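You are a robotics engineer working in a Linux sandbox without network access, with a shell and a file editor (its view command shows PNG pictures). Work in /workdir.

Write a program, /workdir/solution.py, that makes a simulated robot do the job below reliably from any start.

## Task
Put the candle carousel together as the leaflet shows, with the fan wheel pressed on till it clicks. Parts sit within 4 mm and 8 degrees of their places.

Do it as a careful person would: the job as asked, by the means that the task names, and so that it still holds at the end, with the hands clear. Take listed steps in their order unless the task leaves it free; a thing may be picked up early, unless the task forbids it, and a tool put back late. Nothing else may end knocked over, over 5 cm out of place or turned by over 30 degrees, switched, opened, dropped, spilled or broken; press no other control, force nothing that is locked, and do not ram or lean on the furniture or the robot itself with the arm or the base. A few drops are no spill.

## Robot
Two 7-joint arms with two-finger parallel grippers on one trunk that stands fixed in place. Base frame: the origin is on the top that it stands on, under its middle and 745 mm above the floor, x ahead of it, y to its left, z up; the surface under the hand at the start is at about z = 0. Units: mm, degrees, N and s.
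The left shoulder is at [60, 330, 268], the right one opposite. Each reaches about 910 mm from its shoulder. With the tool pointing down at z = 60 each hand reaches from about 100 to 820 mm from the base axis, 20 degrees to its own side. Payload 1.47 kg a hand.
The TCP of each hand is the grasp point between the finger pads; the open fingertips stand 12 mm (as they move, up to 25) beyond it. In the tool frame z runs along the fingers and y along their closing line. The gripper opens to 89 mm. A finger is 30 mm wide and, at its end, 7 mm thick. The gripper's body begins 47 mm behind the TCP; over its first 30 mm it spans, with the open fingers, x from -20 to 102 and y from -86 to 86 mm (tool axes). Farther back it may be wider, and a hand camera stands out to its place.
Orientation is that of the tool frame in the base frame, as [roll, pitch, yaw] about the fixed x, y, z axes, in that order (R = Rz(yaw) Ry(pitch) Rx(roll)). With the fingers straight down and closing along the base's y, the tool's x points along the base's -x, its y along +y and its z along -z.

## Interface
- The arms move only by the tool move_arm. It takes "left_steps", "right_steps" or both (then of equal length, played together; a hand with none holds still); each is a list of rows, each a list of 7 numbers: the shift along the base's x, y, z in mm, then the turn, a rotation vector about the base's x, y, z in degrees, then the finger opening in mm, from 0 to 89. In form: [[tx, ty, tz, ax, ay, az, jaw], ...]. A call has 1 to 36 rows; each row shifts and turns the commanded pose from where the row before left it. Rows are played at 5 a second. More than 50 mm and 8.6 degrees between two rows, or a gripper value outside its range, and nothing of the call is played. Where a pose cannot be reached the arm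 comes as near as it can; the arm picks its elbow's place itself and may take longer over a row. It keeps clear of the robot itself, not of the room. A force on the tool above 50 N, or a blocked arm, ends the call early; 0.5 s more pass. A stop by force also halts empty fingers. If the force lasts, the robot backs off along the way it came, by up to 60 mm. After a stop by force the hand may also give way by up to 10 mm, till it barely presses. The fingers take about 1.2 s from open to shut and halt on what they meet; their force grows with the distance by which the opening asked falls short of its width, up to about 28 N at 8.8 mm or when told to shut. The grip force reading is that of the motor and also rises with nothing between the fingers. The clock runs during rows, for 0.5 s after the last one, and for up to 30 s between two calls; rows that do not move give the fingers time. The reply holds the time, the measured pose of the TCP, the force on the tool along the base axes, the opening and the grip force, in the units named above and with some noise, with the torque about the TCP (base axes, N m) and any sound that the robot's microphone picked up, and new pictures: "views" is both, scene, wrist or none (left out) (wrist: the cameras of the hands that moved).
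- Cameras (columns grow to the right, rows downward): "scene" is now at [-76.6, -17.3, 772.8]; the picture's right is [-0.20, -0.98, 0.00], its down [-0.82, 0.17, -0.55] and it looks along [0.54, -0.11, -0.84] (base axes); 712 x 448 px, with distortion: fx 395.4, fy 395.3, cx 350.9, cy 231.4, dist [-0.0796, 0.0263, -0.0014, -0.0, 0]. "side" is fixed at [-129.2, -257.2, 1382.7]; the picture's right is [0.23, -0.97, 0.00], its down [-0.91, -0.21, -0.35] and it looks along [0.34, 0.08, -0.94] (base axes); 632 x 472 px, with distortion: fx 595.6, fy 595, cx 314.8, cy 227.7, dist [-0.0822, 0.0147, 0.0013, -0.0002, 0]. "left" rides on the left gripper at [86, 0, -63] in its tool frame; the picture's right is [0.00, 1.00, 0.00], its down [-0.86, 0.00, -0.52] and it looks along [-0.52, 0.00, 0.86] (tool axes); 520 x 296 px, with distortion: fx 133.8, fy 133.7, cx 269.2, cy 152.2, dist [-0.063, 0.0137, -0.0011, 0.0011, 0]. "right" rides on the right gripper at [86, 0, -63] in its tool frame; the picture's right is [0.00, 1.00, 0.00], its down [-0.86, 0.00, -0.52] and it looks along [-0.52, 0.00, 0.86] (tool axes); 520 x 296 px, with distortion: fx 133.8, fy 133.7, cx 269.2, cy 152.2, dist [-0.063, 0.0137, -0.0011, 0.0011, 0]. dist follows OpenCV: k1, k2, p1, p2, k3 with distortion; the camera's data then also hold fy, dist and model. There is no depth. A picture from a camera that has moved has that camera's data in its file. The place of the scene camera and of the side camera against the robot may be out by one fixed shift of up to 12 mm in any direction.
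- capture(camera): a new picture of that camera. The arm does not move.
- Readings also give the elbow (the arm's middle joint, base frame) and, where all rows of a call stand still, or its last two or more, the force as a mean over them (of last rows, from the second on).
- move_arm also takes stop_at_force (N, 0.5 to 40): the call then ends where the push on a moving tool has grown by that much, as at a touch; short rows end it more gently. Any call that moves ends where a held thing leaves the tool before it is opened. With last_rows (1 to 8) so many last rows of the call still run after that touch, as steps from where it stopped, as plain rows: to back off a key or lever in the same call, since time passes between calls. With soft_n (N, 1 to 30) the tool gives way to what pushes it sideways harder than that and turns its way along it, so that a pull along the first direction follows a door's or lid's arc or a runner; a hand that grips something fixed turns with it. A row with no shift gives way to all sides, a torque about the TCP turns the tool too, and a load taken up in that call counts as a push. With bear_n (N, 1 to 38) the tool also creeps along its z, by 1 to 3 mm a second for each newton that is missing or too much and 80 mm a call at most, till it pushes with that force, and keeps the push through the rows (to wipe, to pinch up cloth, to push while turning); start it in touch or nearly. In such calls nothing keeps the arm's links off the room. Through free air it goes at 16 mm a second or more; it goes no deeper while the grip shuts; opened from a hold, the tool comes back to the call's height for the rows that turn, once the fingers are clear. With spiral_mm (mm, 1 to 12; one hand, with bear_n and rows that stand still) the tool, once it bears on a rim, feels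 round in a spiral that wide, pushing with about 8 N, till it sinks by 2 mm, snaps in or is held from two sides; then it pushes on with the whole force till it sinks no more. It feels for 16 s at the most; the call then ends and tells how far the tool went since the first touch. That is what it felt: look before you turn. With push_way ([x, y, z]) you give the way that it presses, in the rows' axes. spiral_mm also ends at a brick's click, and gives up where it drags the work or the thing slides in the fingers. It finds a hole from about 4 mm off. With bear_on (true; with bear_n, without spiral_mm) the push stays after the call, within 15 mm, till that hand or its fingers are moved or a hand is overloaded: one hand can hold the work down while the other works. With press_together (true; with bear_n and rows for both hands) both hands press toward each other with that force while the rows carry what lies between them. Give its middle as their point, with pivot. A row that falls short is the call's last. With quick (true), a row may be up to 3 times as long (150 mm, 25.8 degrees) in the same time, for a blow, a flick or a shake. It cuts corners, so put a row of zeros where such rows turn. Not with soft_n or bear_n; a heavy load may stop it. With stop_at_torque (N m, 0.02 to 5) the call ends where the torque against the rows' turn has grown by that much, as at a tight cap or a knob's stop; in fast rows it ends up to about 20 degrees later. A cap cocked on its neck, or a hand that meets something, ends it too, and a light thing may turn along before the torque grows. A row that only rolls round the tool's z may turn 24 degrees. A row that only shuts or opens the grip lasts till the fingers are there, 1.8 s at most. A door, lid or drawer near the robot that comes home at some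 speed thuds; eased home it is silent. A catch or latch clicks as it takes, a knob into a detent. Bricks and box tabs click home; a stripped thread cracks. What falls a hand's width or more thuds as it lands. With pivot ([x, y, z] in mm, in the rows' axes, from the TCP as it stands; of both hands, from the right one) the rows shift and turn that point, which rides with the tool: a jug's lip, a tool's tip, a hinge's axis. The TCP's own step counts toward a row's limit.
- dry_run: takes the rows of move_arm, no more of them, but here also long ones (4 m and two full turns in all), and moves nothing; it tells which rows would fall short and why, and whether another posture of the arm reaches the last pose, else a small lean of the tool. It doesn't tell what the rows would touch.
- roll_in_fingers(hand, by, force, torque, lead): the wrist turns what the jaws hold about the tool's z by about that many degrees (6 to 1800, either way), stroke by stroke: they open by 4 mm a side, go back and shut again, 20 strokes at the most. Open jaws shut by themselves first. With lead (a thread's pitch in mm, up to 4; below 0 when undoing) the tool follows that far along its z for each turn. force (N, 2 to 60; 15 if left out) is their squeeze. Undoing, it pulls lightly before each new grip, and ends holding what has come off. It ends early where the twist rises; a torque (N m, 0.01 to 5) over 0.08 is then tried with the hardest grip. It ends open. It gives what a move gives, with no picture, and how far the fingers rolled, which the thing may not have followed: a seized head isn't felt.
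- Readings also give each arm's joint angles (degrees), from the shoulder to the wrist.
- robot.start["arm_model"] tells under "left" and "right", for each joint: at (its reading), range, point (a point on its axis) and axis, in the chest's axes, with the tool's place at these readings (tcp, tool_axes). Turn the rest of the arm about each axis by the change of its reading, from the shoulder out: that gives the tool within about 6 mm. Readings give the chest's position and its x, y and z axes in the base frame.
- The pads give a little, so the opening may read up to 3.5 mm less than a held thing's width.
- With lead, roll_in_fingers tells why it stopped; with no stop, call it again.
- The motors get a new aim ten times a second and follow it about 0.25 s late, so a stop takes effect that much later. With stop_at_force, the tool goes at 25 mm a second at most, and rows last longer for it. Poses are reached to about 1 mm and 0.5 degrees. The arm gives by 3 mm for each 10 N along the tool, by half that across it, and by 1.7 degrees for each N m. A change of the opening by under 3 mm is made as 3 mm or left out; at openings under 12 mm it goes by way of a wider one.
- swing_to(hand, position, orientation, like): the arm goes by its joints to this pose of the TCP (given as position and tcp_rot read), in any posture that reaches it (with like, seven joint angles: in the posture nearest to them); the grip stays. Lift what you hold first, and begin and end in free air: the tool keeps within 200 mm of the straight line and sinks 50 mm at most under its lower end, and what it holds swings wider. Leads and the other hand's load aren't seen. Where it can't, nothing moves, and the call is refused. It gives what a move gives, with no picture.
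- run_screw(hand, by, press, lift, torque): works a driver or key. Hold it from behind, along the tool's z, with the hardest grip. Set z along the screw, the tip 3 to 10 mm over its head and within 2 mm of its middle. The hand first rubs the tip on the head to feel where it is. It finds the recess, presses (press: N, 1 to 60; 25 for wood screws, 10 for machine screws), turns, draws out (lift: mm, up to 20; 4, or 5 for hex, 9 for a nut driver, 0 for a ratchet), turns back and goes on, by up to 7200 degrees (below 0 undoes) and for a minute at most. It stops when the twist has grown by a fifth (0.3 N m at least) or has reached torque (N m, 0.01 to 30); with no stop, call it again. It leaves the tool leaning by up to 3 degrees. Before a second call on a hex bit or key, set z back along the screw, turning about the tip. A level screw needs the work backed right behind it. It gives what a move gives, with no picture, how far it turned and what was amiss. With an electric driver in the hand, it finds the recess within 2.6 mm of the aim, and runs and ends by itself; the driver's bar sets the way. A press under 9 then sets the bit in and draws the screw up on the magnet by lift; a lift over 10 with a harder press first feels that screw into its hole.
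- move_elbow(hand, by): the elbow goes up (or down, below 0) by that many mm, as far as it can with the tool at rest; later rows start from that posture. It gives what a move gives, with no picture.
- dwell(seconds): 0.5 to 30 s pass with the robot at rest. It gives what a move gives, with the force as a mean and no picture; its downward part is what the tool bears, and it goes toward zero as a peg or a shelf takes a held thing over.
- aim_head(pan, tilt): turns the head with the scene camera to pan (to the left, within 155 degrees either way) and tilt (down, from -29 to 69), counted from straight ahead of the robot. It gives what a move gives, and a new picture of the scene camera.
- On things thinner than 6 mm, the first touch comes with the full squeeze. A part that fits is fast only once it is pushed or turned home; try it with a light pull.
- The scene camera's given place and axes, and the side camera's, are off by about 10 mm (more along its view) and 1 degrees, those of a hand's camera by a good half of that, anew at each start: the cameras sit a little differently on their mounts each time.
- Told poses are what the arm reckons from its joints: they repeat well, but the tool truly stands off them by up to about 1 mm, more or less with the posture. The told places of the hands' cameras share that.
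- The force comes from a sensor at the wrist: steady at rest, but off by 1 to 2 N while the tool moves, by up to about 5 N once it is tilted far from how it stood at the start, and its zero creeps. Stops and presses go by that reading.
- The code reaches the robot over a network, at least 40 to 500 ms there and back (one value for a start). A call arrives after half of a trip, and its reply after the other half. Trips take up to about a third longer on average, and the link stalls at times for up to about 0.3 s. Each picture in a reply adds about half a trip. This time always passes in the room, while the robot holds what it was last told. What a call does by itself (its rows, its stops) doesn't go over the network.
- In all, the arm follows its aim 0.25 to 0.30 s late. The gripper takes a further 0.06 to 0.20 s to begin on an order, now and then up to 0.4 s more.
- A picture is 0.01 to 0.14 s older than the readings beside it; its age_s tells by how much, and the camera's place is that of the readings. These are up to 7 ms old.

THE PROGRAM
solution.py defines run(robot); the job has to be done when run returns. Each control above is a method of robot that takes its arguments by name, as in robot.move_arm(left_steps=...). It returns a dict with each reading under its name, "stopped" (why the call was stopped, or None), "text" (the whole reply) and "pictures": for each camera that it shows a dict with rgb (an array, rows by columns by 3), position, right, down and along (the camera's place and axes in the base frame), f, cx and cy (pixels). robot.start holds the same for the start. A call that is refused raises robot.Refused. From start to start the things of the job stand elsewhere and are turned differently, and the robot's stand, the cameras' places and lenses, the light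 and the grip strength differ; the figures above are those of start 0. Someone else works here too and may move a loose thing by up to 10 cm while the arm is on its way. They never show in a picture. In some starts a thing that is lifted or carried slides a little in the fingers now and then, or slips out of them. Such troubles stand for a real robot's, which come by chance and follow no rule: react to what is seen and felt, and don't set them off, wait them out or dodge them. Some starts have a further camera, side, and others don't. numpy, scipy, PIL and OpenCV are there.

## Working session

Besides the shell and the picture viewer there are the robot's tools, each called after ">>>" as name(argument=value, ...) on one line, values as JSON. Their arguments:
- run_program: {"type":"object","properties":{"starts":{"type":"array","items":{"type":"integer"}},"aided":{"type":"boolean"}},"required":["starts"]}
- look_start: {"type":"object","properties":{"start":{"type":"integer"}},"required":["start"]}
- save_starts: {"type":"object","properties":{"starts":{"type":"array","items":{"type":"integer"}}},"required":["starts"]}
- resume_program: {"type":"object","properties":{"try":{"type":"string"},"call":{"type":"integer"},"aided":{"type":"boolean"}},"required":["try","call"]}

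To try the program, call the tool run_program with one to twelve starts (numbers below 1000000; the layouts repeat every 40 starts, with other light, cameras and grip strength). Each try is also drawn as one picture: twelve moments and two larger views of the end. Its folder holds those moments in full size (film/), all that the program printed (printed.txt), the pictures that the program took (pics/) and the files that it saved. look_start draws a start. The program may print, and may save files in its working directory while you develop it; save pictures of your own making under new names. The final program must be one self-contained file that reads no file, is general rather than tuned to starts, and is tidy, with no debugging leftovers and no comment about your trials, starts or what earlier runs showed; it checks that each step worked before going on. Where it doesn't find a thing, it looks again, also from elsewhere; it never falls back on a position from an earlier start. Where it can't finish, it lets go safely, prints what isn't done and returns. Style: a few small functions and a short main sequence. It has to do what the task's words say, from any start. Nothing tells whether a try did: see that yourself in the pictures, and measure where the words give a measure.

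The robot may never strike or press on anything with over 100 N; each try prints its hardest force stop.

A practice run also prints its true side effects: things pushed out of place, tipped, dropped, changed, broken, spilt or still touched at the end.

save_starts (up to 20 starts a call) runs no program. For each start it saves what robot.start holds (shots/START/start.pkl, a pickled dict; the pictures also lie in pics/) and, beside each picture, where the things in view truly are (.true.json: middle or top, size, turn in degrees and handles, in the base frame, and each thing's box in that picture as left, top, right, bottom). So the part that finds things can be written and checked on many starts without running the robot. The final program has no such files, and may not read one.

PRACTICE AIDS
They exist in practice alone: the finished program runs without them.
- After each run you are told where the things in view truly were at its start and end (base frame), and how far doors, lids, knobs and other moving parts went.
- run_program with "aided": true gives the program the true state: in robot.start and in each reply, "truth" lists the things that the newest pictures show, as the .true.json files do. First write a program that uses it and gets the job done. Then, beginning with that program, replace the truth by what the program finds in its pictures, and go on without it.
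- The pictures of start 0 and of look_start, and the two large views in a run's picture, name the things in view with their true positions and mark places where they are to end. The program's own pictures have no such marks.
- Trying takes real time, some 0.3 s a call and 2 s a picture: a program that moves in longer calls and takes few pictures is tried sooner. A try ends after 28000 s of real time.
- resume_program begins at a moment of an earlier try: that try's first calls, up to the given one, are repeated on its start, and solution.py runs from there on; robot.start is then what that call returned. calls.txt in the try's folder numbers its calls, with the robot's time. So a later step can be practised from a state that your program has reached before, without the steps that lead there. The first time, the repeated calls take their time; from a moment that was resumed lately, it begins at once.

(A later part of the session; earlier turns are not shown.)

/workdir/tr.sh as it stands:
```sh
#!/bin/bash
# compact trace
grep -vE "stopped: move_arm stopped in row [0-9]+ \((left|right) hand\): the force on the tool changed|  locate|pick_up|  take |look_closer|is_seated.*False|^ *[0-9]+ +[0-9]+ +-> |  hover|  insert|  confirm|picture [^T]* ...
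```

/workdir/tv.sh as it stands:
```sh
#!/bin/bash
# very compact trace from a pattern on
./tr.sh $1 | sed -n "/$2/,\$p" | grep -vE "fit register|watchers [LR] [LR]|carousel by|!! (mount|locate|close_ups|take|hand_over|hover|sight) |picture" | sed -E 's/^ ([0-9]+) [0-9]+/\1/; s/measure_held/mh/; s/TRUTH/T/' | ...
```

View /workdir/v/m.png

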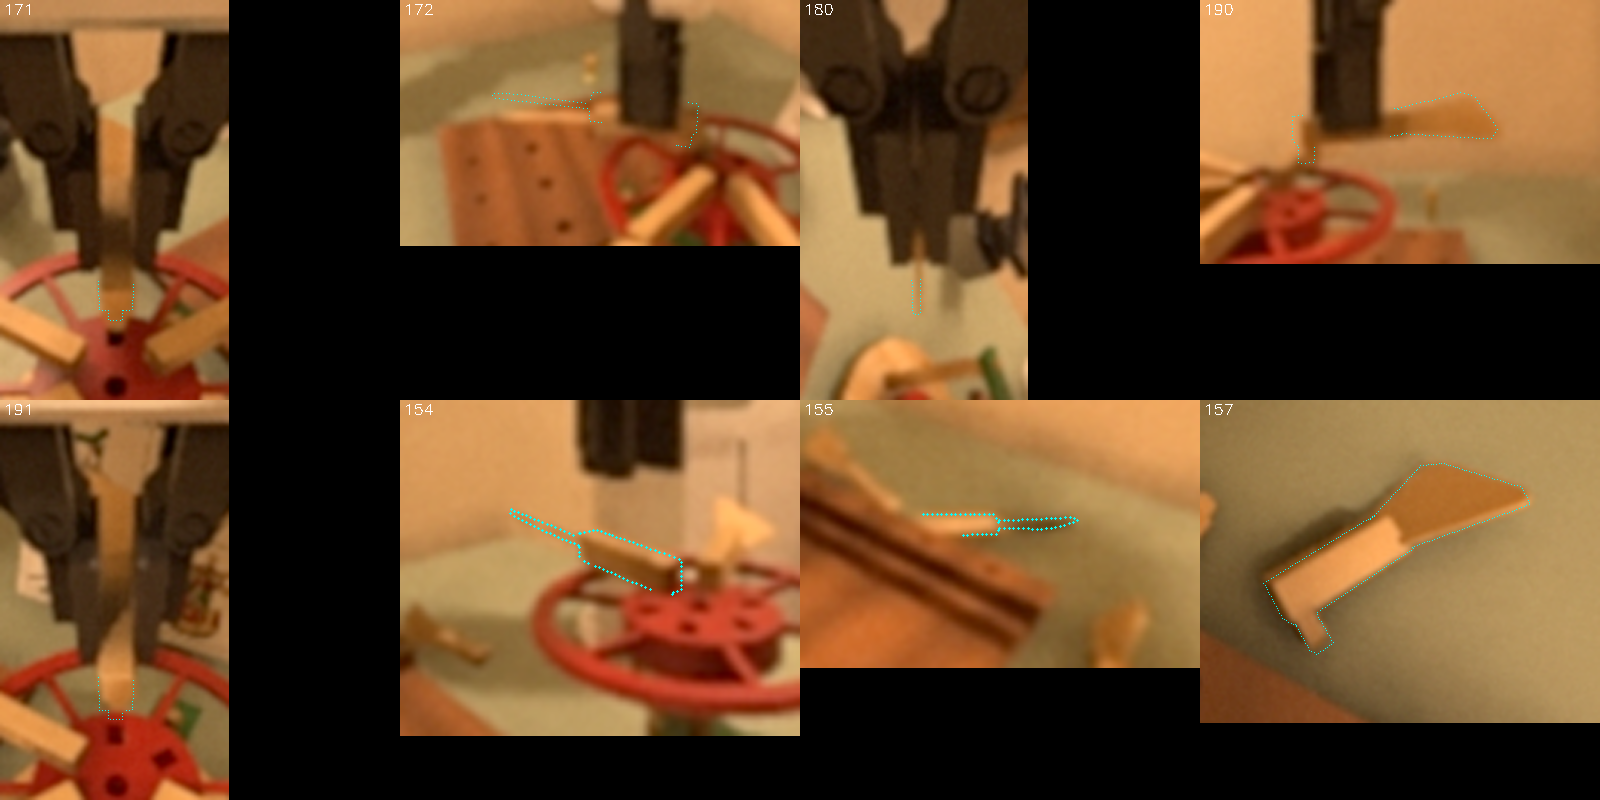

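```bash
cd /workdir; ./tv.sh 021_start3 "mount vane" | grep -vE "fit take|SEATED" | head -52; echo =====4; ./tv.sh 021_start4 "mount crown" | head -24;  ./tv.sh 021_start4 "mount vane" | tail -4
```

```text
529 mount vane
536 seen vane[411.2 -435.7 17.1 0. 0. 89. ] s0.93
536 plan -> cost 3.0 w10 tip[19. 0. 14.5] z[0. 0. -1.] lean 0 R
543 hold R w10.0 [-0.2 0.5 0. 0. 0. 0.5] T [0.4 0.6 1.2] tilt 0/0
552 hold R w10.0 [1.2 0.5 0.2 0. 0.1 0. ] T [-0.3 0.6 1.1] tilt 0/0
mh0.42 1.12 558 seen vane[308.8 -56.6 169.3 0. 0. -149.3] s0.48
558 mount vane
566 seen vane[367.4 -435.1 17.1 0. 0. 88.9] s0.90
566 plan -> cost 3.1 w10 tip[19. 0. 14.5] z[0. 0. -1.] lean 0 R
573 hold R w10.0 [-0.5 0.1 0. 0. 0. 0.3] T [0.3 0.4 1.2] tilt 1/0
582 hold R w10.0 [0.6 0.6 0. 0.1 0.2 0.1] T [0.7 0.6 1.1] tilt 1/0
mh0.51 0.53 588 seen vane[326.6 -65.4 196.1 -179.8 -3.1 -89.1] s0.70
588 mount vane
595 seen vane[326.8 -66.3 169. 0. 0. -88.8] s0.85
595 mount vane
601 seen vane[468.8 -419.4 29.2 0.8 21. -94.3] s0.98
601 plan -> cost 3.0 w10 tip[19. 0. 14.5] z[0. 0. -1.] lean 21 R
608 hold R w10.0 [0.1 0. 0.1 0.1 0. 0.3] 
617 hold R w10.0 [-1.2 -1.3 0.3 0. 0.2 0.1] 
mh0.45 0.01 623 seen vane[308.8 -35.9 168.4 0. 0. 150.5] s0.54
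623 mount vane
634 seen vane[274.2 -364.1 10.5 -30.9 12.7 -173.9] s0.92
634 !! plan_pick there is no room to grip the vane
634 mount vane
643 seen vane[584.7 -489.9 3.9 -77.1 -4.3 78.6] s0.84
643 plan -> cost 6.0 w12 tip[49.9 6.8 16. ] z[-0.2 1. 0. ] lean 6 R
651 hold R w13.3 [0. 0.3 0.8 -14.8 0. 2.8] 
652 hand_over R vane
mh0.14 657 mount vane
657 hand_over R vane
659 hold R w13.3 [0.1 0.4 0. 0. 0. 0. ] 
667 hold L w10.0 [0.2 -1.2 -1. 2.1 0.1 2.3] 
678 hold L w10.0 [-0.6 0.4 0.3 0. 0.3 0.1] 
mh0.47 0.89 684 seen vane[345.5 -34.9 168.6 0. 0. 30.8] s0.52
684 mount vane
693 seen vane[307.8 -519.3 3.6 -76.8 -4.2 5.2] s0.90
693 plan -> cost 6.8 w12 tip[56. 4. 16.] z[0. 1. 0.] lean 14 R
701 hold R w12.7 [-0.7 0. 0. 0. 0. 0.1] T [0.5 0.6 0. ] tilt 78/77
702 hand_over R vane
705 hold R w12.7 [0. 0.2 0. 0. 0. 0. ] T [1.5 0.8 5. ] tilt 56/56
715 hold L w10.0 [-2.5 3.4 0.8 2.6 0.3 4.1] T [1.4 0.9 0.8] tilt 56/59
726 hold L w10.0 [-0.3 0.3 0.1 0.1 0.2 0.1] T [0.7 1.4 1. ] tilt 2/0
mh0.45 0.96 732 seen vane[326.5 -25.7 168. 0. 0. 90.9] s0.67
732 mount vane
744 seen vane[274. -364.3 10.2 -30.8 12.8 -174.1] s0.89
744 plan -> cost 12.5 w10 tip[55.7 0. 19.3] z[0.5 0. 0.9] lean 23 R
752 hold R w12.3 [-0.3 0.8 0.2 -13. 0. 7.5] T [0.3 -2.6 0.9] tilt 30/20
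753 stopped: move_arm stopped in row 7 (right hand): the held thing left the tool; the commanded pose is now the measured one
753 mount vane
759 seen vane[272. -370.9 10.6 -32.1 12.5 176.7] s0.90
759 plan -> cost 8.6 w10 tip[51.3 0. 14.9] z[0.2 0. -1. ] lean 32 R
767 hold R w14.4 [-0.3 0.1 0. 0. 0.1 0.2] T [-0. -2.8 2.9] tilt 31/34
=====4
347 mount crown
355 seen crown[340.7 -263.9 35.9 0. 0. -180. ] s0.80
355 plan -> cost 1.9 w24 tip[40. 0. -8.] z[0. 0. -1.] lean 0 R
359 fit take [0.1 0.2 0.3 0. 0.2 0.1] 0.59
362 hold R w24.0 [-20.5 -12.3 0.4 0.2 0.2 120.1] 
363 stopped: move_arm stopped in row 11 (right hand): the held thing left the tool; the commanded pose is now the measured on
363 mount crown
370 find crown finial-> crown[342. -259.5 36. 0.4 0.2 -58.4] s0.83
370 seen crown[342.1 -259.3 36.1 0. 0. -58.5] s0.83
374 seen crown[341.9 -259.7 35.6 0. 0. -58.6] s0.78
374 plan -> cost 1.8 w24 tip[40. 0. -8.] z[0. 0. -1.] lean 0 R
379 fit take [0.4 0. 0.4 0. 0.1 0. ] 0.59
382 hold R w24.0 [-20.9 11.5 0.4 0.1 0.2 -120. ] 
392 hold R w24.0 [1.5 0.4 0.4 0. 0.4 0. ] 
mh0.56 395 lower -> 0.46
399 seen crown[356.6 -66.9 128.6 0. 0. -88. ] s0.64
399 SEATED
399 mount candle
411 seen candle[366.9 105.9 4.6 0. 0. 13.8] s0.88
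411 plan -> cost 0.6 w14 tip[-1.6 0. 47.1] z[-0.2 0. -1. ] lean 10 L
416 fit take [1.3 0.5 0. 0. 0. 0.1] 0.60
419 hold L w14.0 [1.3 0.4 0.2 9. 0.2 50.9] T [0.2 0.4 0.5] tilt 0/0
427 hold L w14.0 [0.1 0.3 -1.3 0.2 0.3 0. ] T [-0.4 1. 1.3] tilt 0/0
mh0.48 1.71 434 seen candle[430.2 -106.9 6.8 0. 0. -36.9] s0.62
1017 1575 !! plan_pick there is no room to grip the vane
1017 1575 mount vane
1025 1584 seen vane[252. -518.4 8.6 -92.2 -5.2 76.2] s0.74
1025 1588 !! plan_pick there is no room to grip the vane
```

```bash
cd /workdir; ./tv.sh 021_start5 "mount turntable" | head -34; echo ...;  ./tv.sh 021_start5 "mount vane" | grep -B12 -A3 -E "!!" | grep -vE "SEATED" | head -70
```

```text
70 mount turntable
78 seen turntable[220.9 111.4 4.1 22.7 0.5 -91.3] s0.62
78 plan -> cost 3.1 w8 tip[-2.6 0. 110.2] z[-0.2 0. -1. ] lean 15 L
82 fit take [0. 0.1 0.1 0. 0. 0.6] 0.59
84 stopped: move_arm stopped in row 2 (left hand): the arm was blocked (forearm on something outside); the commanded pose is 
85 stopped: move_arm stopped in row 3 (left hand): the arm was blocked (forearm on something outside); the commanded pose is 
85 mount turntable
92 seen turntable[220.9 111.6 4.1 22.7 0.7 -91.4] s0.58
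92 plan -> cost 3.1 w8 tip[-2.6 0. 110.2] z[-0.2 0. -1. ] lean 15 L
95 fit take [0. 0.2 0.1 0. 0.1 0.4] 0.57
97 stopped: move_arm stopped in row 2 (left hand): the arm was blocked (forearm on something outside); the commanded pose is 
98 stopped: move_arm stopped in row 3 (left hand): the arm was blocked (forearm on something outside); the commanded pose is 
98 mount turntable
105 seen turntable[220.8 111.6 3.6 22.6 0.6 -91.3] s0.62
105 plan -> cost 3.1 w8 tip[-2.6 0. 110.2] z[-0.2 0. -1. ] lean 15 L
108 fit take [0. 0.2 0.1 0. 0. 0.5] 0.60
110 stopped: move_arm stopped in row 2 (left hand): the arm was blocked (forearm on something outside); the commanded pose is
111 stopped: move_arm stopped in row 3 (left hand): the arm was blocked (forearm on something outside); the commanded pose is
111 mount turntable
118 seen turntable[220.9 111.5 4.2 22.8 0.3 -91.1] s0.61
118 plan -> cost 3.0 w8 tip[0. -5.8 109. ] z[0. 0.3 0.9] lean 3 L
120 fit take [0.5 0.1 0.1 0. 0. 0.1] 0.65
123 hold L w8.0 [0.5 0.1 0.1 0. 0. 0.1] T [-1.6 0.7 0.4] tilt 23/23
133 hold L w8.0 [-2.8 0.2 0.6 0.3 0.6 0. ] T [1.3 0.6 0.5] tilt 0/1
mh0.58 135 lower -> 0.38
139 seen turntable[318.2 -106.2 4.4 0. 0. 177.1] s0.56
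139 SEATED
139 mount fir
151 seen fir[353.1 296.4 0.8 0. 0. 70.9] s0.83
151 plan -> cost 1.5 w22 tip[1.6 0. 20.8] z[-0.3 0. 0.9] lean 20 L
157 fit take [0.6 0.5 0. 0. 0. 0. ] 0.58
160 hold L w21.7 [0.6 0.4 0.2 0.6 0. 1.8] T [-1.1 -1.2 1.3] tilt 1/0
169 hold L w21.7 [-1.8 -1.8 0.2 0.1 0.4 0. ] T [0.4 1. 1.3] tilt 1/0
mh0.28 1.10 175 seen fir[330.8 -132.9 23.4 0. 0. -62.3] s0.59
...
804 REFUSED swing_to it found no way there; nothing moved
806 REFUSED swing_to it found no way there; nothing moved
808 REFUSED swing_to it found no way there; nothing moved
810 REFUSED swing_to it found no way there; nothing moved
812 REFUSED swing_to it found no way there; nothing moved
814 REFUSED swing_to it found no way there; nothing moved
816 REFUSED swing_to it found no way there; nothing moved
818 REFUSED swing_to it found no way there; nothing moved
820 REFUSED swing_to it found no way there; nothing moved
822 REFUSED swing_to it found no way there; nothing moved
824 REFUSED swing_to it found no way there; nothing moved
826 REFUSED swing_to it found no way there; nothing moved
826 !! travel no free way for the left hand
826 !! travel no free way for the left hand
826 mount vane
827 REFUSED swing_to it found no way there; nothing moved
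829 REFUSED swing_to it found no way there; nothing moved
--
847 REFUSED swing_to it found no way there; nothing moved
850 REFUSED swing_to it found no way there; nothing moved
852 REFUSED swing_to it found no way there; nothing moved
855 REFUSED swing_to it found no way there; nothing moved
857 REFUSED swing_to it found no way there; nothing moved
860 REFUSED swing_to it found no way there; nothing moved
862 REFUSED swing_to it found no way there; nothing moved
865 REFUSED swing_to it found no way there; nothing moved
867 REFUSED swing_to it found no way there; nothing moved
870 REFUSED swing_to it found no way there; nothing moved
872 REFUSED swing_to it found no way there; nothing moved
875 REFUSED swing_to it found no way there; nothing moved
875 !! travel no free way for the left hand
875 !! travel no free way for the left hand
875 put_down L
876 REFUSED swing_to it found no way there; nothing moved
878 REFUSED swing_to it found no way there; nothing moved
--
904 REFUSED swing_to it found no way there; nothing moved
906 REFUSED swing_to it found no way there; nothing moved
908 REFUSED swing_to it found no way there; nothing moved
910 REFUSED swing_to it found no way there; nothing moved
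912 REFUSED swing_to it found no way there; nothing moved
914 REFUSED swing_to it found no way there; nothing moved
916 REFUSED swing_to it found no way there; nothing moved
918 REFUSED swing_to it found no way there; nothing moved
920 REFUSED swing_to it found no way there; nothing moved
922 REFUSED swing_to it found no way there; nothing moved
924 REFUSED swing_to it found no way there; nothing moved
926 REFUSED swing_to it found no way there; nothing moved
926 !! travel no free way for the left hand
926 !! travel no free way for the left hand
927 heard: thud
928 !! put_down no free way for the left hand
928 mount vane
938 seen vane[185.9 -541.7 2.7 -77. -4.7 -45.9] s0.69
938 plan -> cost 5.2 w2 tip[84.5 -2.6 14.5] z[0.2 0.9 0.5] lean 32 R
--
978 seen vane[315.3 374.6 -1. 0. 0. 4.3] s0.57
978 plan -> cost 3.1 w10 tip[19. 0. 14.5] z[0. 0. -1.] lean 15 L
983 fit take [0.5 -1. 0. 0. 0. 0.1] 0.40
988 mount vane
996 seen vane[317.3 359.6 9.1 -95.6 -4.5 6.1] s0.57
996 plan -> cost 4.5 w2 tip[85. -2.6 14.5] z[0. 0.9 0.5] lean 10 L
1001 1378 fit take [0. 0.5 0. 0. 0. 1.5] 0.45
1004 1380 hold L w1.5 [0.1 0.7 0.6 -14.9 0.4 -1.4] T [-1.4 0.2 -1.8] tilt 108/111
1005 1383 hand_over L vane
1008 1389 REFUSED swing_to it found no way there; nothing moved
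1014 1396 REFUSED swing_to it found no way there; nothing moved
1018 1402 REFUSED swing_to it found no way there; nothing moved
1018 1402 !! travel no free way for the left hand
1018 1402 !! travel no free way for the left hand
```

```bash
cd /workdir && ls && wc -l src/*.py && cat build.sh tr.sh tv.sh
```

```text
base0.py
build.sh
cal0.py
cal0_left.npy
cal0_right.npy
cal1.py
cal1_left.npy
cal1_right.npy
dump.py
dv.py
e1.py
e2.py
e3.py
e4.py
e5.py
fake.py
geo.py
kin0.py
mont.py
ortho.py
pics
runs
rv.py
shots
solution.py
src
st.py
start0
survey.py
t.py
t2.py
t_find.py
tr.sh
tv.sh
v
  108 src/p0_geometry.py
  183 src/p1_shapes.py
  298 src/p2_vision.py
  154 src/p3_arm.py
  156 src/p4_cell.py
  187 src/p5_grips.py
  215 src/p6_look.py
  252 src/p7_work.py
   29 src/x_collect.py
   94 src/x_dev.py
   21 src/x_ins.py
   67 src/x_phys.py
   62 src/x_phys2.py
 1826 total
#!/bin/bash
# ./build.sh         -> development build;  ./build.sh final -> clean build;  ./build.sh RUN CALL -> development build that resumes
cd /workdir/src; cat p?_*.py > ../solution.py
[ "$1" = final ] || cat x_dev.py >> ../solution.py
[ -n "$2" ] && echo "RESUME=('/workdir/runs/$1/data.pkl',$2)" >> ../solution.py
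cd ..; python -c "import solution" && python -m pyflakes solution.py 2>/dev/null | head; wc -l solution.py
#!/bin/bash
# compact trace
grep -vE "stopped: move_arm stopped in row [0-9]+ \((left|right) hand\): the force on the tool changed|  locate|pick_up|  take |look_closer|is_seated.*False|^ *[0-9]+ +[0-9]+ +-> |  hover|  insert|  confirm|picture [^T]*$" runs/$1/trace.txt | sed -E 's/ +/ /g; s/\[ /[/g; s/plan_pick [a-z]+\[[^]]*\] s[0-9.]+ [a-z]+/plan/; s/lower ([LR]) \[[^]]*\] [0-9.]*/lower/; s/(picture [0-9]+ [LR]) \[[^]]*\]/\1/; s/levelled .*->/seen/; s/find ([a-z ]*).*->/find \1->/; s/watchers ([LR]) [^-]*(-[0-9][^-]*)*->/watchers/; s/is_seated .*-> True/SEATED/; s/ -0\./ 0./g' | cut -c1-150
#!/bin/bash
# very compact trace from a pattern on
./tr.sh $1 | sed -n "/$2/,\$p" | grep -vE "fit register|watchers [LR] [LR]|carousel by|!! (mount|locate|close_ups|take|hand_over|hover|sight) |picture" | sed -E 's/^ ([0-9]+) [0-9]+/\1/; s/measure_held/mh/; s/TRUTH/T/' | awk '/lower->/{printf "%s ",$NF; next} /mh [LR] ->/{printf "mh%s ",$NF; next} {print}' | cut -c1-125
```

```bash
cd /workdir && cat src/p0_geometry.py src/p1_shapes.py
```

```text
"""Put the candle carousel together.

Every part has a shape model. The hand cameras find it and fit that shape to their
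pictures; a grasp is chosen that is free both where the part lies and where it goes.
The part is measured again in the fingers, felt into its hole, and checked by eye.
Units are mm, degrees and N. A pose is a 4 x 4 matrix in the robot's base frame.
"""
import collections
import functools
import itertools

import cv2
import numpy as np
from scipy.linalg import block_diag
from scipy.spatial import cKDTree
from scipy.spatial.distance import cdist
from scipy.spatial.transform import Rotation

UP = np.array([0., 0., 1.])
CHANCE = np.random.default_rng(0)


class Trouble(Exception):
    """A step did not work; its part has to be looked for and tried again."""


class NoWay(Trouble):
    """No free way leads a hand to its goal."""


# ---------------------------------------------------------------- geometry

def pose(position=(0, 0, 0), rotvec=(0, 0, 0)):
    """One pose, or a stack of them, from positions and rotation vectors in degrees."""
    position, rotvec = np.broadcast_arrays(np.array(position, float), np.array(rotvec, float))
    result = np.zeros(position.shape[:-1] + (4, 4))
    turns = Rotation.from_rotvec(np.radians(rotvec).reshape(-1, 3)).as_matrix()
    result[..., :3, :3] = turns.reshape(position.shape + (3,))
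    result[..., :3, 3] = position
    result[..., 3, 3] = 1
    return result


def turn(axis, degrees):
    return pose(rotvec=np.multiply.outer(degrees, np.eye(3)['xyz'.index(axis)]))


def shifted(poses, offset):
    result = np.array(poses, float)
    result[..., :3, 3] += offset
    return result


def raised(poses, height):
    return shifted(poses, height * UP)


def backed(tools, distance):
    return shifted(tools, -distance * tools[..., :3, 2])


def nudged(poses, step):
    """Shift poses by step[:3] and turn them about their own origin by step[3:]."""
    result = pose(rotvec=step[..., 3:]) @ poses
    result[..., :3, 3] = poses[..., :3, 3] + step[..., :3]
    return result


def step_between(start, end):
    """The step that nudges start into end."""
    turns = end[..., :3, :3] @ np.swapaxes(start[..., :3, :3], -1, -2)
    rotvec = Rotation.from_matrix(turns.reshape(-1, 3, 3)).as_rotvec(degrees=True)
    return np.concatenate([end[..., :3, 3] - start[..., :3, 3], rotvec.reshape(turns.shape[:-1])], -1)


def apart(first, second):
    return length(first[..., :3, 3] - second[..., :3, 3])


def angle(first, second):
    return np.degrees(np.arccos((first * second).sum(-1).clip(-1, 1)))


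def placed(poses, points):
    """Points given in the frame of each pose, in the outer frame."""
    return points @ np.swapaxes(poses[..., :3, :3], -1, -2) + poses[..., None, :3, 3]


def local(poses, points):
    """Points given in the outer frame, in the frame of each pose."""
    return (points - poses[..., None, :3, 3]) @ poses[..., :3, :3]


def length(vectors):
    return np.linalg.norm(vectors, axis=-1)


def unit(vectors):
    return vectors / (length(vectors)[..., None] + 1e-9)


def inverse(poses):
    return np.linalg.inv(poses)


def pointing_down(yaw, tilt=0):
    """Tool orientation: camera toward yaw, fingers tilted toward the camera's side."""
    return turn('z', yaw) @ turn('x', 180) @ turn('y', tilt)


# ---------------------------------------------------------------- shapes
# A shape is a list of convex pieces; a piece is a colour and a stack of rings of points.

def turned(colour, *profile, at=(0, 0, 0)):
    """A round piece from (height, radius) pairs."""
    angles = np.linspace(0, 2 * np.pi, 20 if max(r for _, r in profile) < 24 else 72, endpoint=False)
    return colour, np.array([np.c_[r * np.cos(angles), r * np.sin(angles), h + 0 * angles] for h, r in profile]) + at


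def slab(colour, outline, low, high):
    return colour, np.array([np.c_[outline, np.full(len(outline), z)] for z in (low, high)], float)


def block(colour, x, y, z):
    return slab(colour, [(x[0], y[0]), (x[1], y[0]), (x[1], y[1]), (x[0], y[1])], *z)


def hole(radius, x, y, z):
    return turned('dark', (0, radius), at=(x, y, z))


def posed(where, *pieces):
    return [(colour, placed(where, rings)) for colour, rings in pieces]


def round_about(count, *pieces):
    return [piece for k in range(count) for piece in posed(turn('z', 360 * k / count), *pieces)]


def skin(rings, spacing):
    """Points all over the surface of a piece."""
    ends = rings[[0, -1]].mean(1, keepdims=True) + 0 * rings[:1]
    grid = np.concatenate([ends[:1], rings, ends[1:]])
    grid = np.concatenate([grid, grid[:, :1]], 1)
    for _ in range(2):
        counts = (length(np.diff(grid, axis=0)).max(1) / spacing).astype(int) + 1
        grid = np.concatenate([np.linspace(a, b, n + 1) for a, b, n in zip(grid, grid[1:], counts)]).swapaxes(0, 1)
    points = grid.reshape(-1, 3)
    return points[np.unique(np.round(points / spacing), axis=0, return_index=True)[1]]


class Shape:
    def __init__(self, pieces, spacing=3.):
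        self.spacing = spacing
        self.corners = np.concatenate([rings.reshape(-1, 3) for _, rings in pieces])
        self.ends = np.cumsum([0] + [rings.size // 3 for _, rings in pieces])
        self.heights = np.array([rings[..., 2].mean() for _, rings in pieces])
        self.colours = np.array([list(COLOURS).index(colour) for colour, _ in pieces])
        skins = [skin(rings, spacing) for _, rings in pieces]
        self.skin = np.concatenate(skins)
        self.skin_colours = np.repeat(self.colours, [len(points) for points in skins])
        self.middle = (self.corners.min(0) + self.corners.max(0)) / 2
        self.radius = length(self.corners - self.middle).max()

    def probes(self, count, spread):
        """Points on the shape and points just off it, and the colour that each of them has or lacks."""
        on = CHANCE.choice(len(self.skin), count)
        around = self.skin[CHANCE.choice(len(self.skin), 99 * count)] + CHANCE.normal(0, spread, (99 * count, 3))
        gap, nearest = cKDTree(self.skin).query(around)
        off = np.flatnonzero((gap > 4) & (gap < 11))[:count]
        return np.array([self.skin[on], around[off]]), self.skin_colours[np.array([on, nearest[off]])]


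# Middle and spread of each colour: greenness, blueness and brightness against the table's.
COLOURS = {
    'dark': ((-.05, -.2, -1.7), (.15, .5, .4)),
    'table': ((0, -.1, -.1), (.02, .15, .35)),
    'white': ((-.09, -.1, .1), (.025, .14, .4)),
    'wood': ((-.085, -.6, .1), (.025, .2, .4)),
    'tray': ((-.22, -.72, -.3), (.035, .22, .4)),
    'red': ((-.72, -1.35, -.1), (.2, .45, .4)),
    'green': ((.38, -.15, -.9), (.13, .22, .4)),
    'gold': ((.12, -1.45, -.1), (.1, .4, .45)),
}
TABLE, WHITE = 1, 2
NEARBY = len(COLOURS)  # Added to a colour's number: that colour within a pixel.
FURNITURE = 'base', 'rack', 'tray', 'leaflet'

BASE_TOP, DISC_TOP = 18., 28.5
POST_RING, CANDLE_RING, FIGURE_RING, VANE_RING = 64., 83., 30.5, 20.


def vane_pieces():
    blade = slab('wood', [(48, -8), (95.5, -18.5), (102, -13.5), (102, 13.5), (95.5, 18.5), (48, 8)], -1, 1)
    return [block('wood', (-3.6, 3.6), (-2.3, 2.3), (0, 10)), block('wood', (-6, 50), (-5, 5), (10, 22)),
            *posed(pose((0, 0, 16), (30, 0, 0)), blade)]


def wheel_pieces():
    rim = slab('red', [(56, -4.9), (56, 4.9), (63.8, 5.6), (63.8, -5.6)], -4.6, 0)
    socket = block('dark', (VANE_RING - 4.15, VANE_RING + 4.15), (-3.15, 3.15), (0, 0))
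    spoke = posed(turn('z', 30), block('red', (29, 57), (-2, 2), (-4.7, -.9)))
    return [turned('red', (-25, 12), (-14.5, 12)), turned('red', (-14.5, 30), (0, 30)), hole(4, 0, 0, 0),
            *round_about(36, rim), *round_about(6, socket, *spoke)]


SHAPES = {
    'leaflet': Shape(posed(pose((0, 0, 5.6), (0, 30.4, 0)), *(block('white', (0, 1), (y, y + 70), (z, z + 78))
                                                              for y in range(-210, 210, 70) for z in range(0, 312, 78))), 8.),
    'stand': Shape([block('white', (5, 200), (-212, 212), (0, 6))], 8.),
    'rack': Shape([block('tray', (-144, 125), (-14, 257), (0, 8.5)), block('tray', (-144, 125), (-14, 12), (8.5, 26.5)),
                   block('tray', (-144, 125), (37.5, 45), (8.5, 26.5)), turned('tray', (8.5, 22), (26, 22), at=(-70, 184, 0))], 5.),
    'tray': Shape([block('tray', (-124.5, 124.5), (-110.5, 110.5), (0, 22))], 5.),
    'robot': Shape([turned('dark', (0, 75), (500, 75)), *(turned('white', (0, 65), (200, 65), at=(60, y, 0)) for y in (-330, 330))], 8.),
    'base': Shape([turned('wood', (3, 100), (BASE_TOP, 100)), hole(5, 0, 0, BASE_TOP),
                   *round_about(3, hole(5, POST_RING, 0, BASE_TOP), turned('gold', (.9, 13.3), at=(-CANDLE_RING, 0, BASE_TOP)),
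                                hole(7.2, -CANDLE_RING, 0, BASE_TOP + 1))], 5.),
    'turntable': Shape([turned('wood', (0, 3), (1.5, 4.5), (15.5, 4.5)), turned('red', (15.5, 48), (DISC_TOP, 48)),
                        turned('wood', (DISC_TOP, 7), (82, 7), (85, 4)), turned('wood', (85, 4), (159, 4)),
                        *round_about(3, hole(4.1, FIGURE_RING, 0, DISC_TOP))]),
    'fir': Shape([turned('wood', (0, 2.5), (1.5, 4), (8, 4)), turned('tray', (8, 6.5), (14.5, 6.5)),
                  turned('green', (14.5, 13), (31, 8)), turned('green', (31, 10.8), (44, 6)),
                  turned('green', (44, 8), (62, .8))], 2.),
    'snowman': Shape([turned('wood', (0, 2.5), (1.5, 4), (8, 4)),
                      turned('white', (8, 8.5), (12, 11), (19, 12.5), (25, 11), (30, 7)), turned('red', (30, 7.7), (33, 7.7)),
                      turned('white', (33, 7), (38, 9), (43, 7.5), (46, 4)), turned('dark', (46, 8.8), (47.5, 8.8)),
                      turned('dark', (47.5, 5.8), (56, 5.8))], 2.),
    'bell': Shape([turned('wood', (0, 2.5), (1.5, 4), (8, 4)), turned('gold', (8, 13), (11, 13), (16, 10)),
                   turned('gold', (16, 10), (26, 9), (34, 7.8), (38, 6), (41, 3.3)), turned('wood', (41, 3.3), (49, 3.3))], 2.),
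    'post': Shape([turned('wood', (0, 3), (1.5, 4.5), (13.5, 4.5)), turned('wood', (13.5, 9), (25, 9), (28, 6.5)),
                   turned('wood', (28, 6.5), (37, 8.2), (88, 8.2), (96, 6.5)), turned('wood', (96, 6.5), (99, 9), (113.5, 9)),
                   turned('wood', (113.5, 4.5), (125.5, 4.5), (127, 3))]),
    'crown': Shape([turned('green', (-10, 17.5), (0, 17.5)), hole(5.1, 0, 0, 0),
                    *round_about(3, block('green', (0, 76), (-12, 12), (-10, 0)), hole(5.6, POST_RING, 0, 0))]),
    'candle': Shape([turned('red', (0, 5.5), (1.5, 7), (68, 7), (74, 2))]),
    'wheel': Shape(wheel_pieces()),
    'vane': Shape(vane_pieces(), 2.),
    'finial': Shape([turned('gold', (0, 2.3), (1.5, 3.7), (9, 3.7)), turned('gold', (9, 7.8), (13, 7.8), (15, 4.7)),
                     turned('gold', (15, 4.7), (24, 4.7)),
                     turned('gold', (24, 4), (27, 7), (32, 8.5), (37, 7), (40, 3)), turned('gold', (40, 1.8), (49, 1.8))], 2.),
}

KIT = {'turntable': 1, 'wheel': 1, 'crown': 1, 'candle': 3, 'post': 3, 'vane': 6, 'fir': 1, 'snowman': 1, 'bell': 1, 'finial': 1}

TWINS = 'bell', 'finial'  # These look alike from afar.

# Turns and shifts about a shape's middle that a search may take for the right pose.
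LOOKALIKES = {
    'base': turn('z', [0, 30, 60, 90]), 'turntable': turn('z', [0, 30, 60, 90]),
    'leaflet': pose([(x, y, 0) for x in (-30, 0, 30) for y in (-30, 0, 30)]), 'crown': turn('x', [0]), 'tray': turn('x', [0]), 'rack': turn('x', [0]),
    'wheel': np.concatenate([turn('z', [0, 20, 40]), turn('z', [0, 20, 40]) @ turn('x', 180)]),
    'vane': np.concatenate([turn('x', range(0, 360, 45)), turn('x', range(0, 360, 90)) @ turn('z', 180)]),
}


EYE = np.array([86., 0, -63])  # The hand camera's place in the tool frame.


def tip_reach(jaw):
    """How far the fingertips stand beyond the TCP at this opening."""
    return np.sqrt(61.7 ** 2 - ((jaw - 14) / 2) ** 2) - 37


def hand_boxes(jaw):
    """The gripper as boxes in the tool frame: the spans along x, y and z of each."""
    tip, gap = tip_reach(jaw), jaw / 2
    finger = [((-15.5, 15.5), (gap, gap + 6.5), (tip - 9, tip)), ((-15.5, 15.5), (gap, gap + 12), (tip - 39, tip - 9)),
              ((-14, 14), (gap, gap + 30), (tip - 50, tip - 39)), ((-14, 14), (0, gap + 48), (tip - 85, tip - 50))]
    body = [((-30, 30), (-55, 55), (-80, -47)), ((-38, 38), (-55, 55), (-150, -80)), ((-58, -30), (-25, 25), (-117, -70)),
            ((30, 110), (-18, 18), (-110, -58)), ((-45, 45), (-45, 45), (-290, -150))]
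    return np.array(finger + [(x, (-y[1], -y[0]), z) for x, y, z in finger] + body)


def box_corners(boxes):
    return boxes[:, [0, 1, 2], np.array(list(itertools.product((0, 1), repeat=3)))]


@functools.lru_cache(8)
def hand_shape(jaw):
    return Shape([block('dark', *box) for box in hand_boxes(jaw)], 5.)


class Thing:
    def __init__(self, kind, where, sure=1., shape=None):
        self.kind, self.pose, self.sure, self.shape = kind, where, sure, shape or SHAPES[kind]

    def middle(self):
        return placed(self.pose, self.shape.middle[None])[0]

    def points(self):
        return placed(self.pose, self.shape.skin)
```

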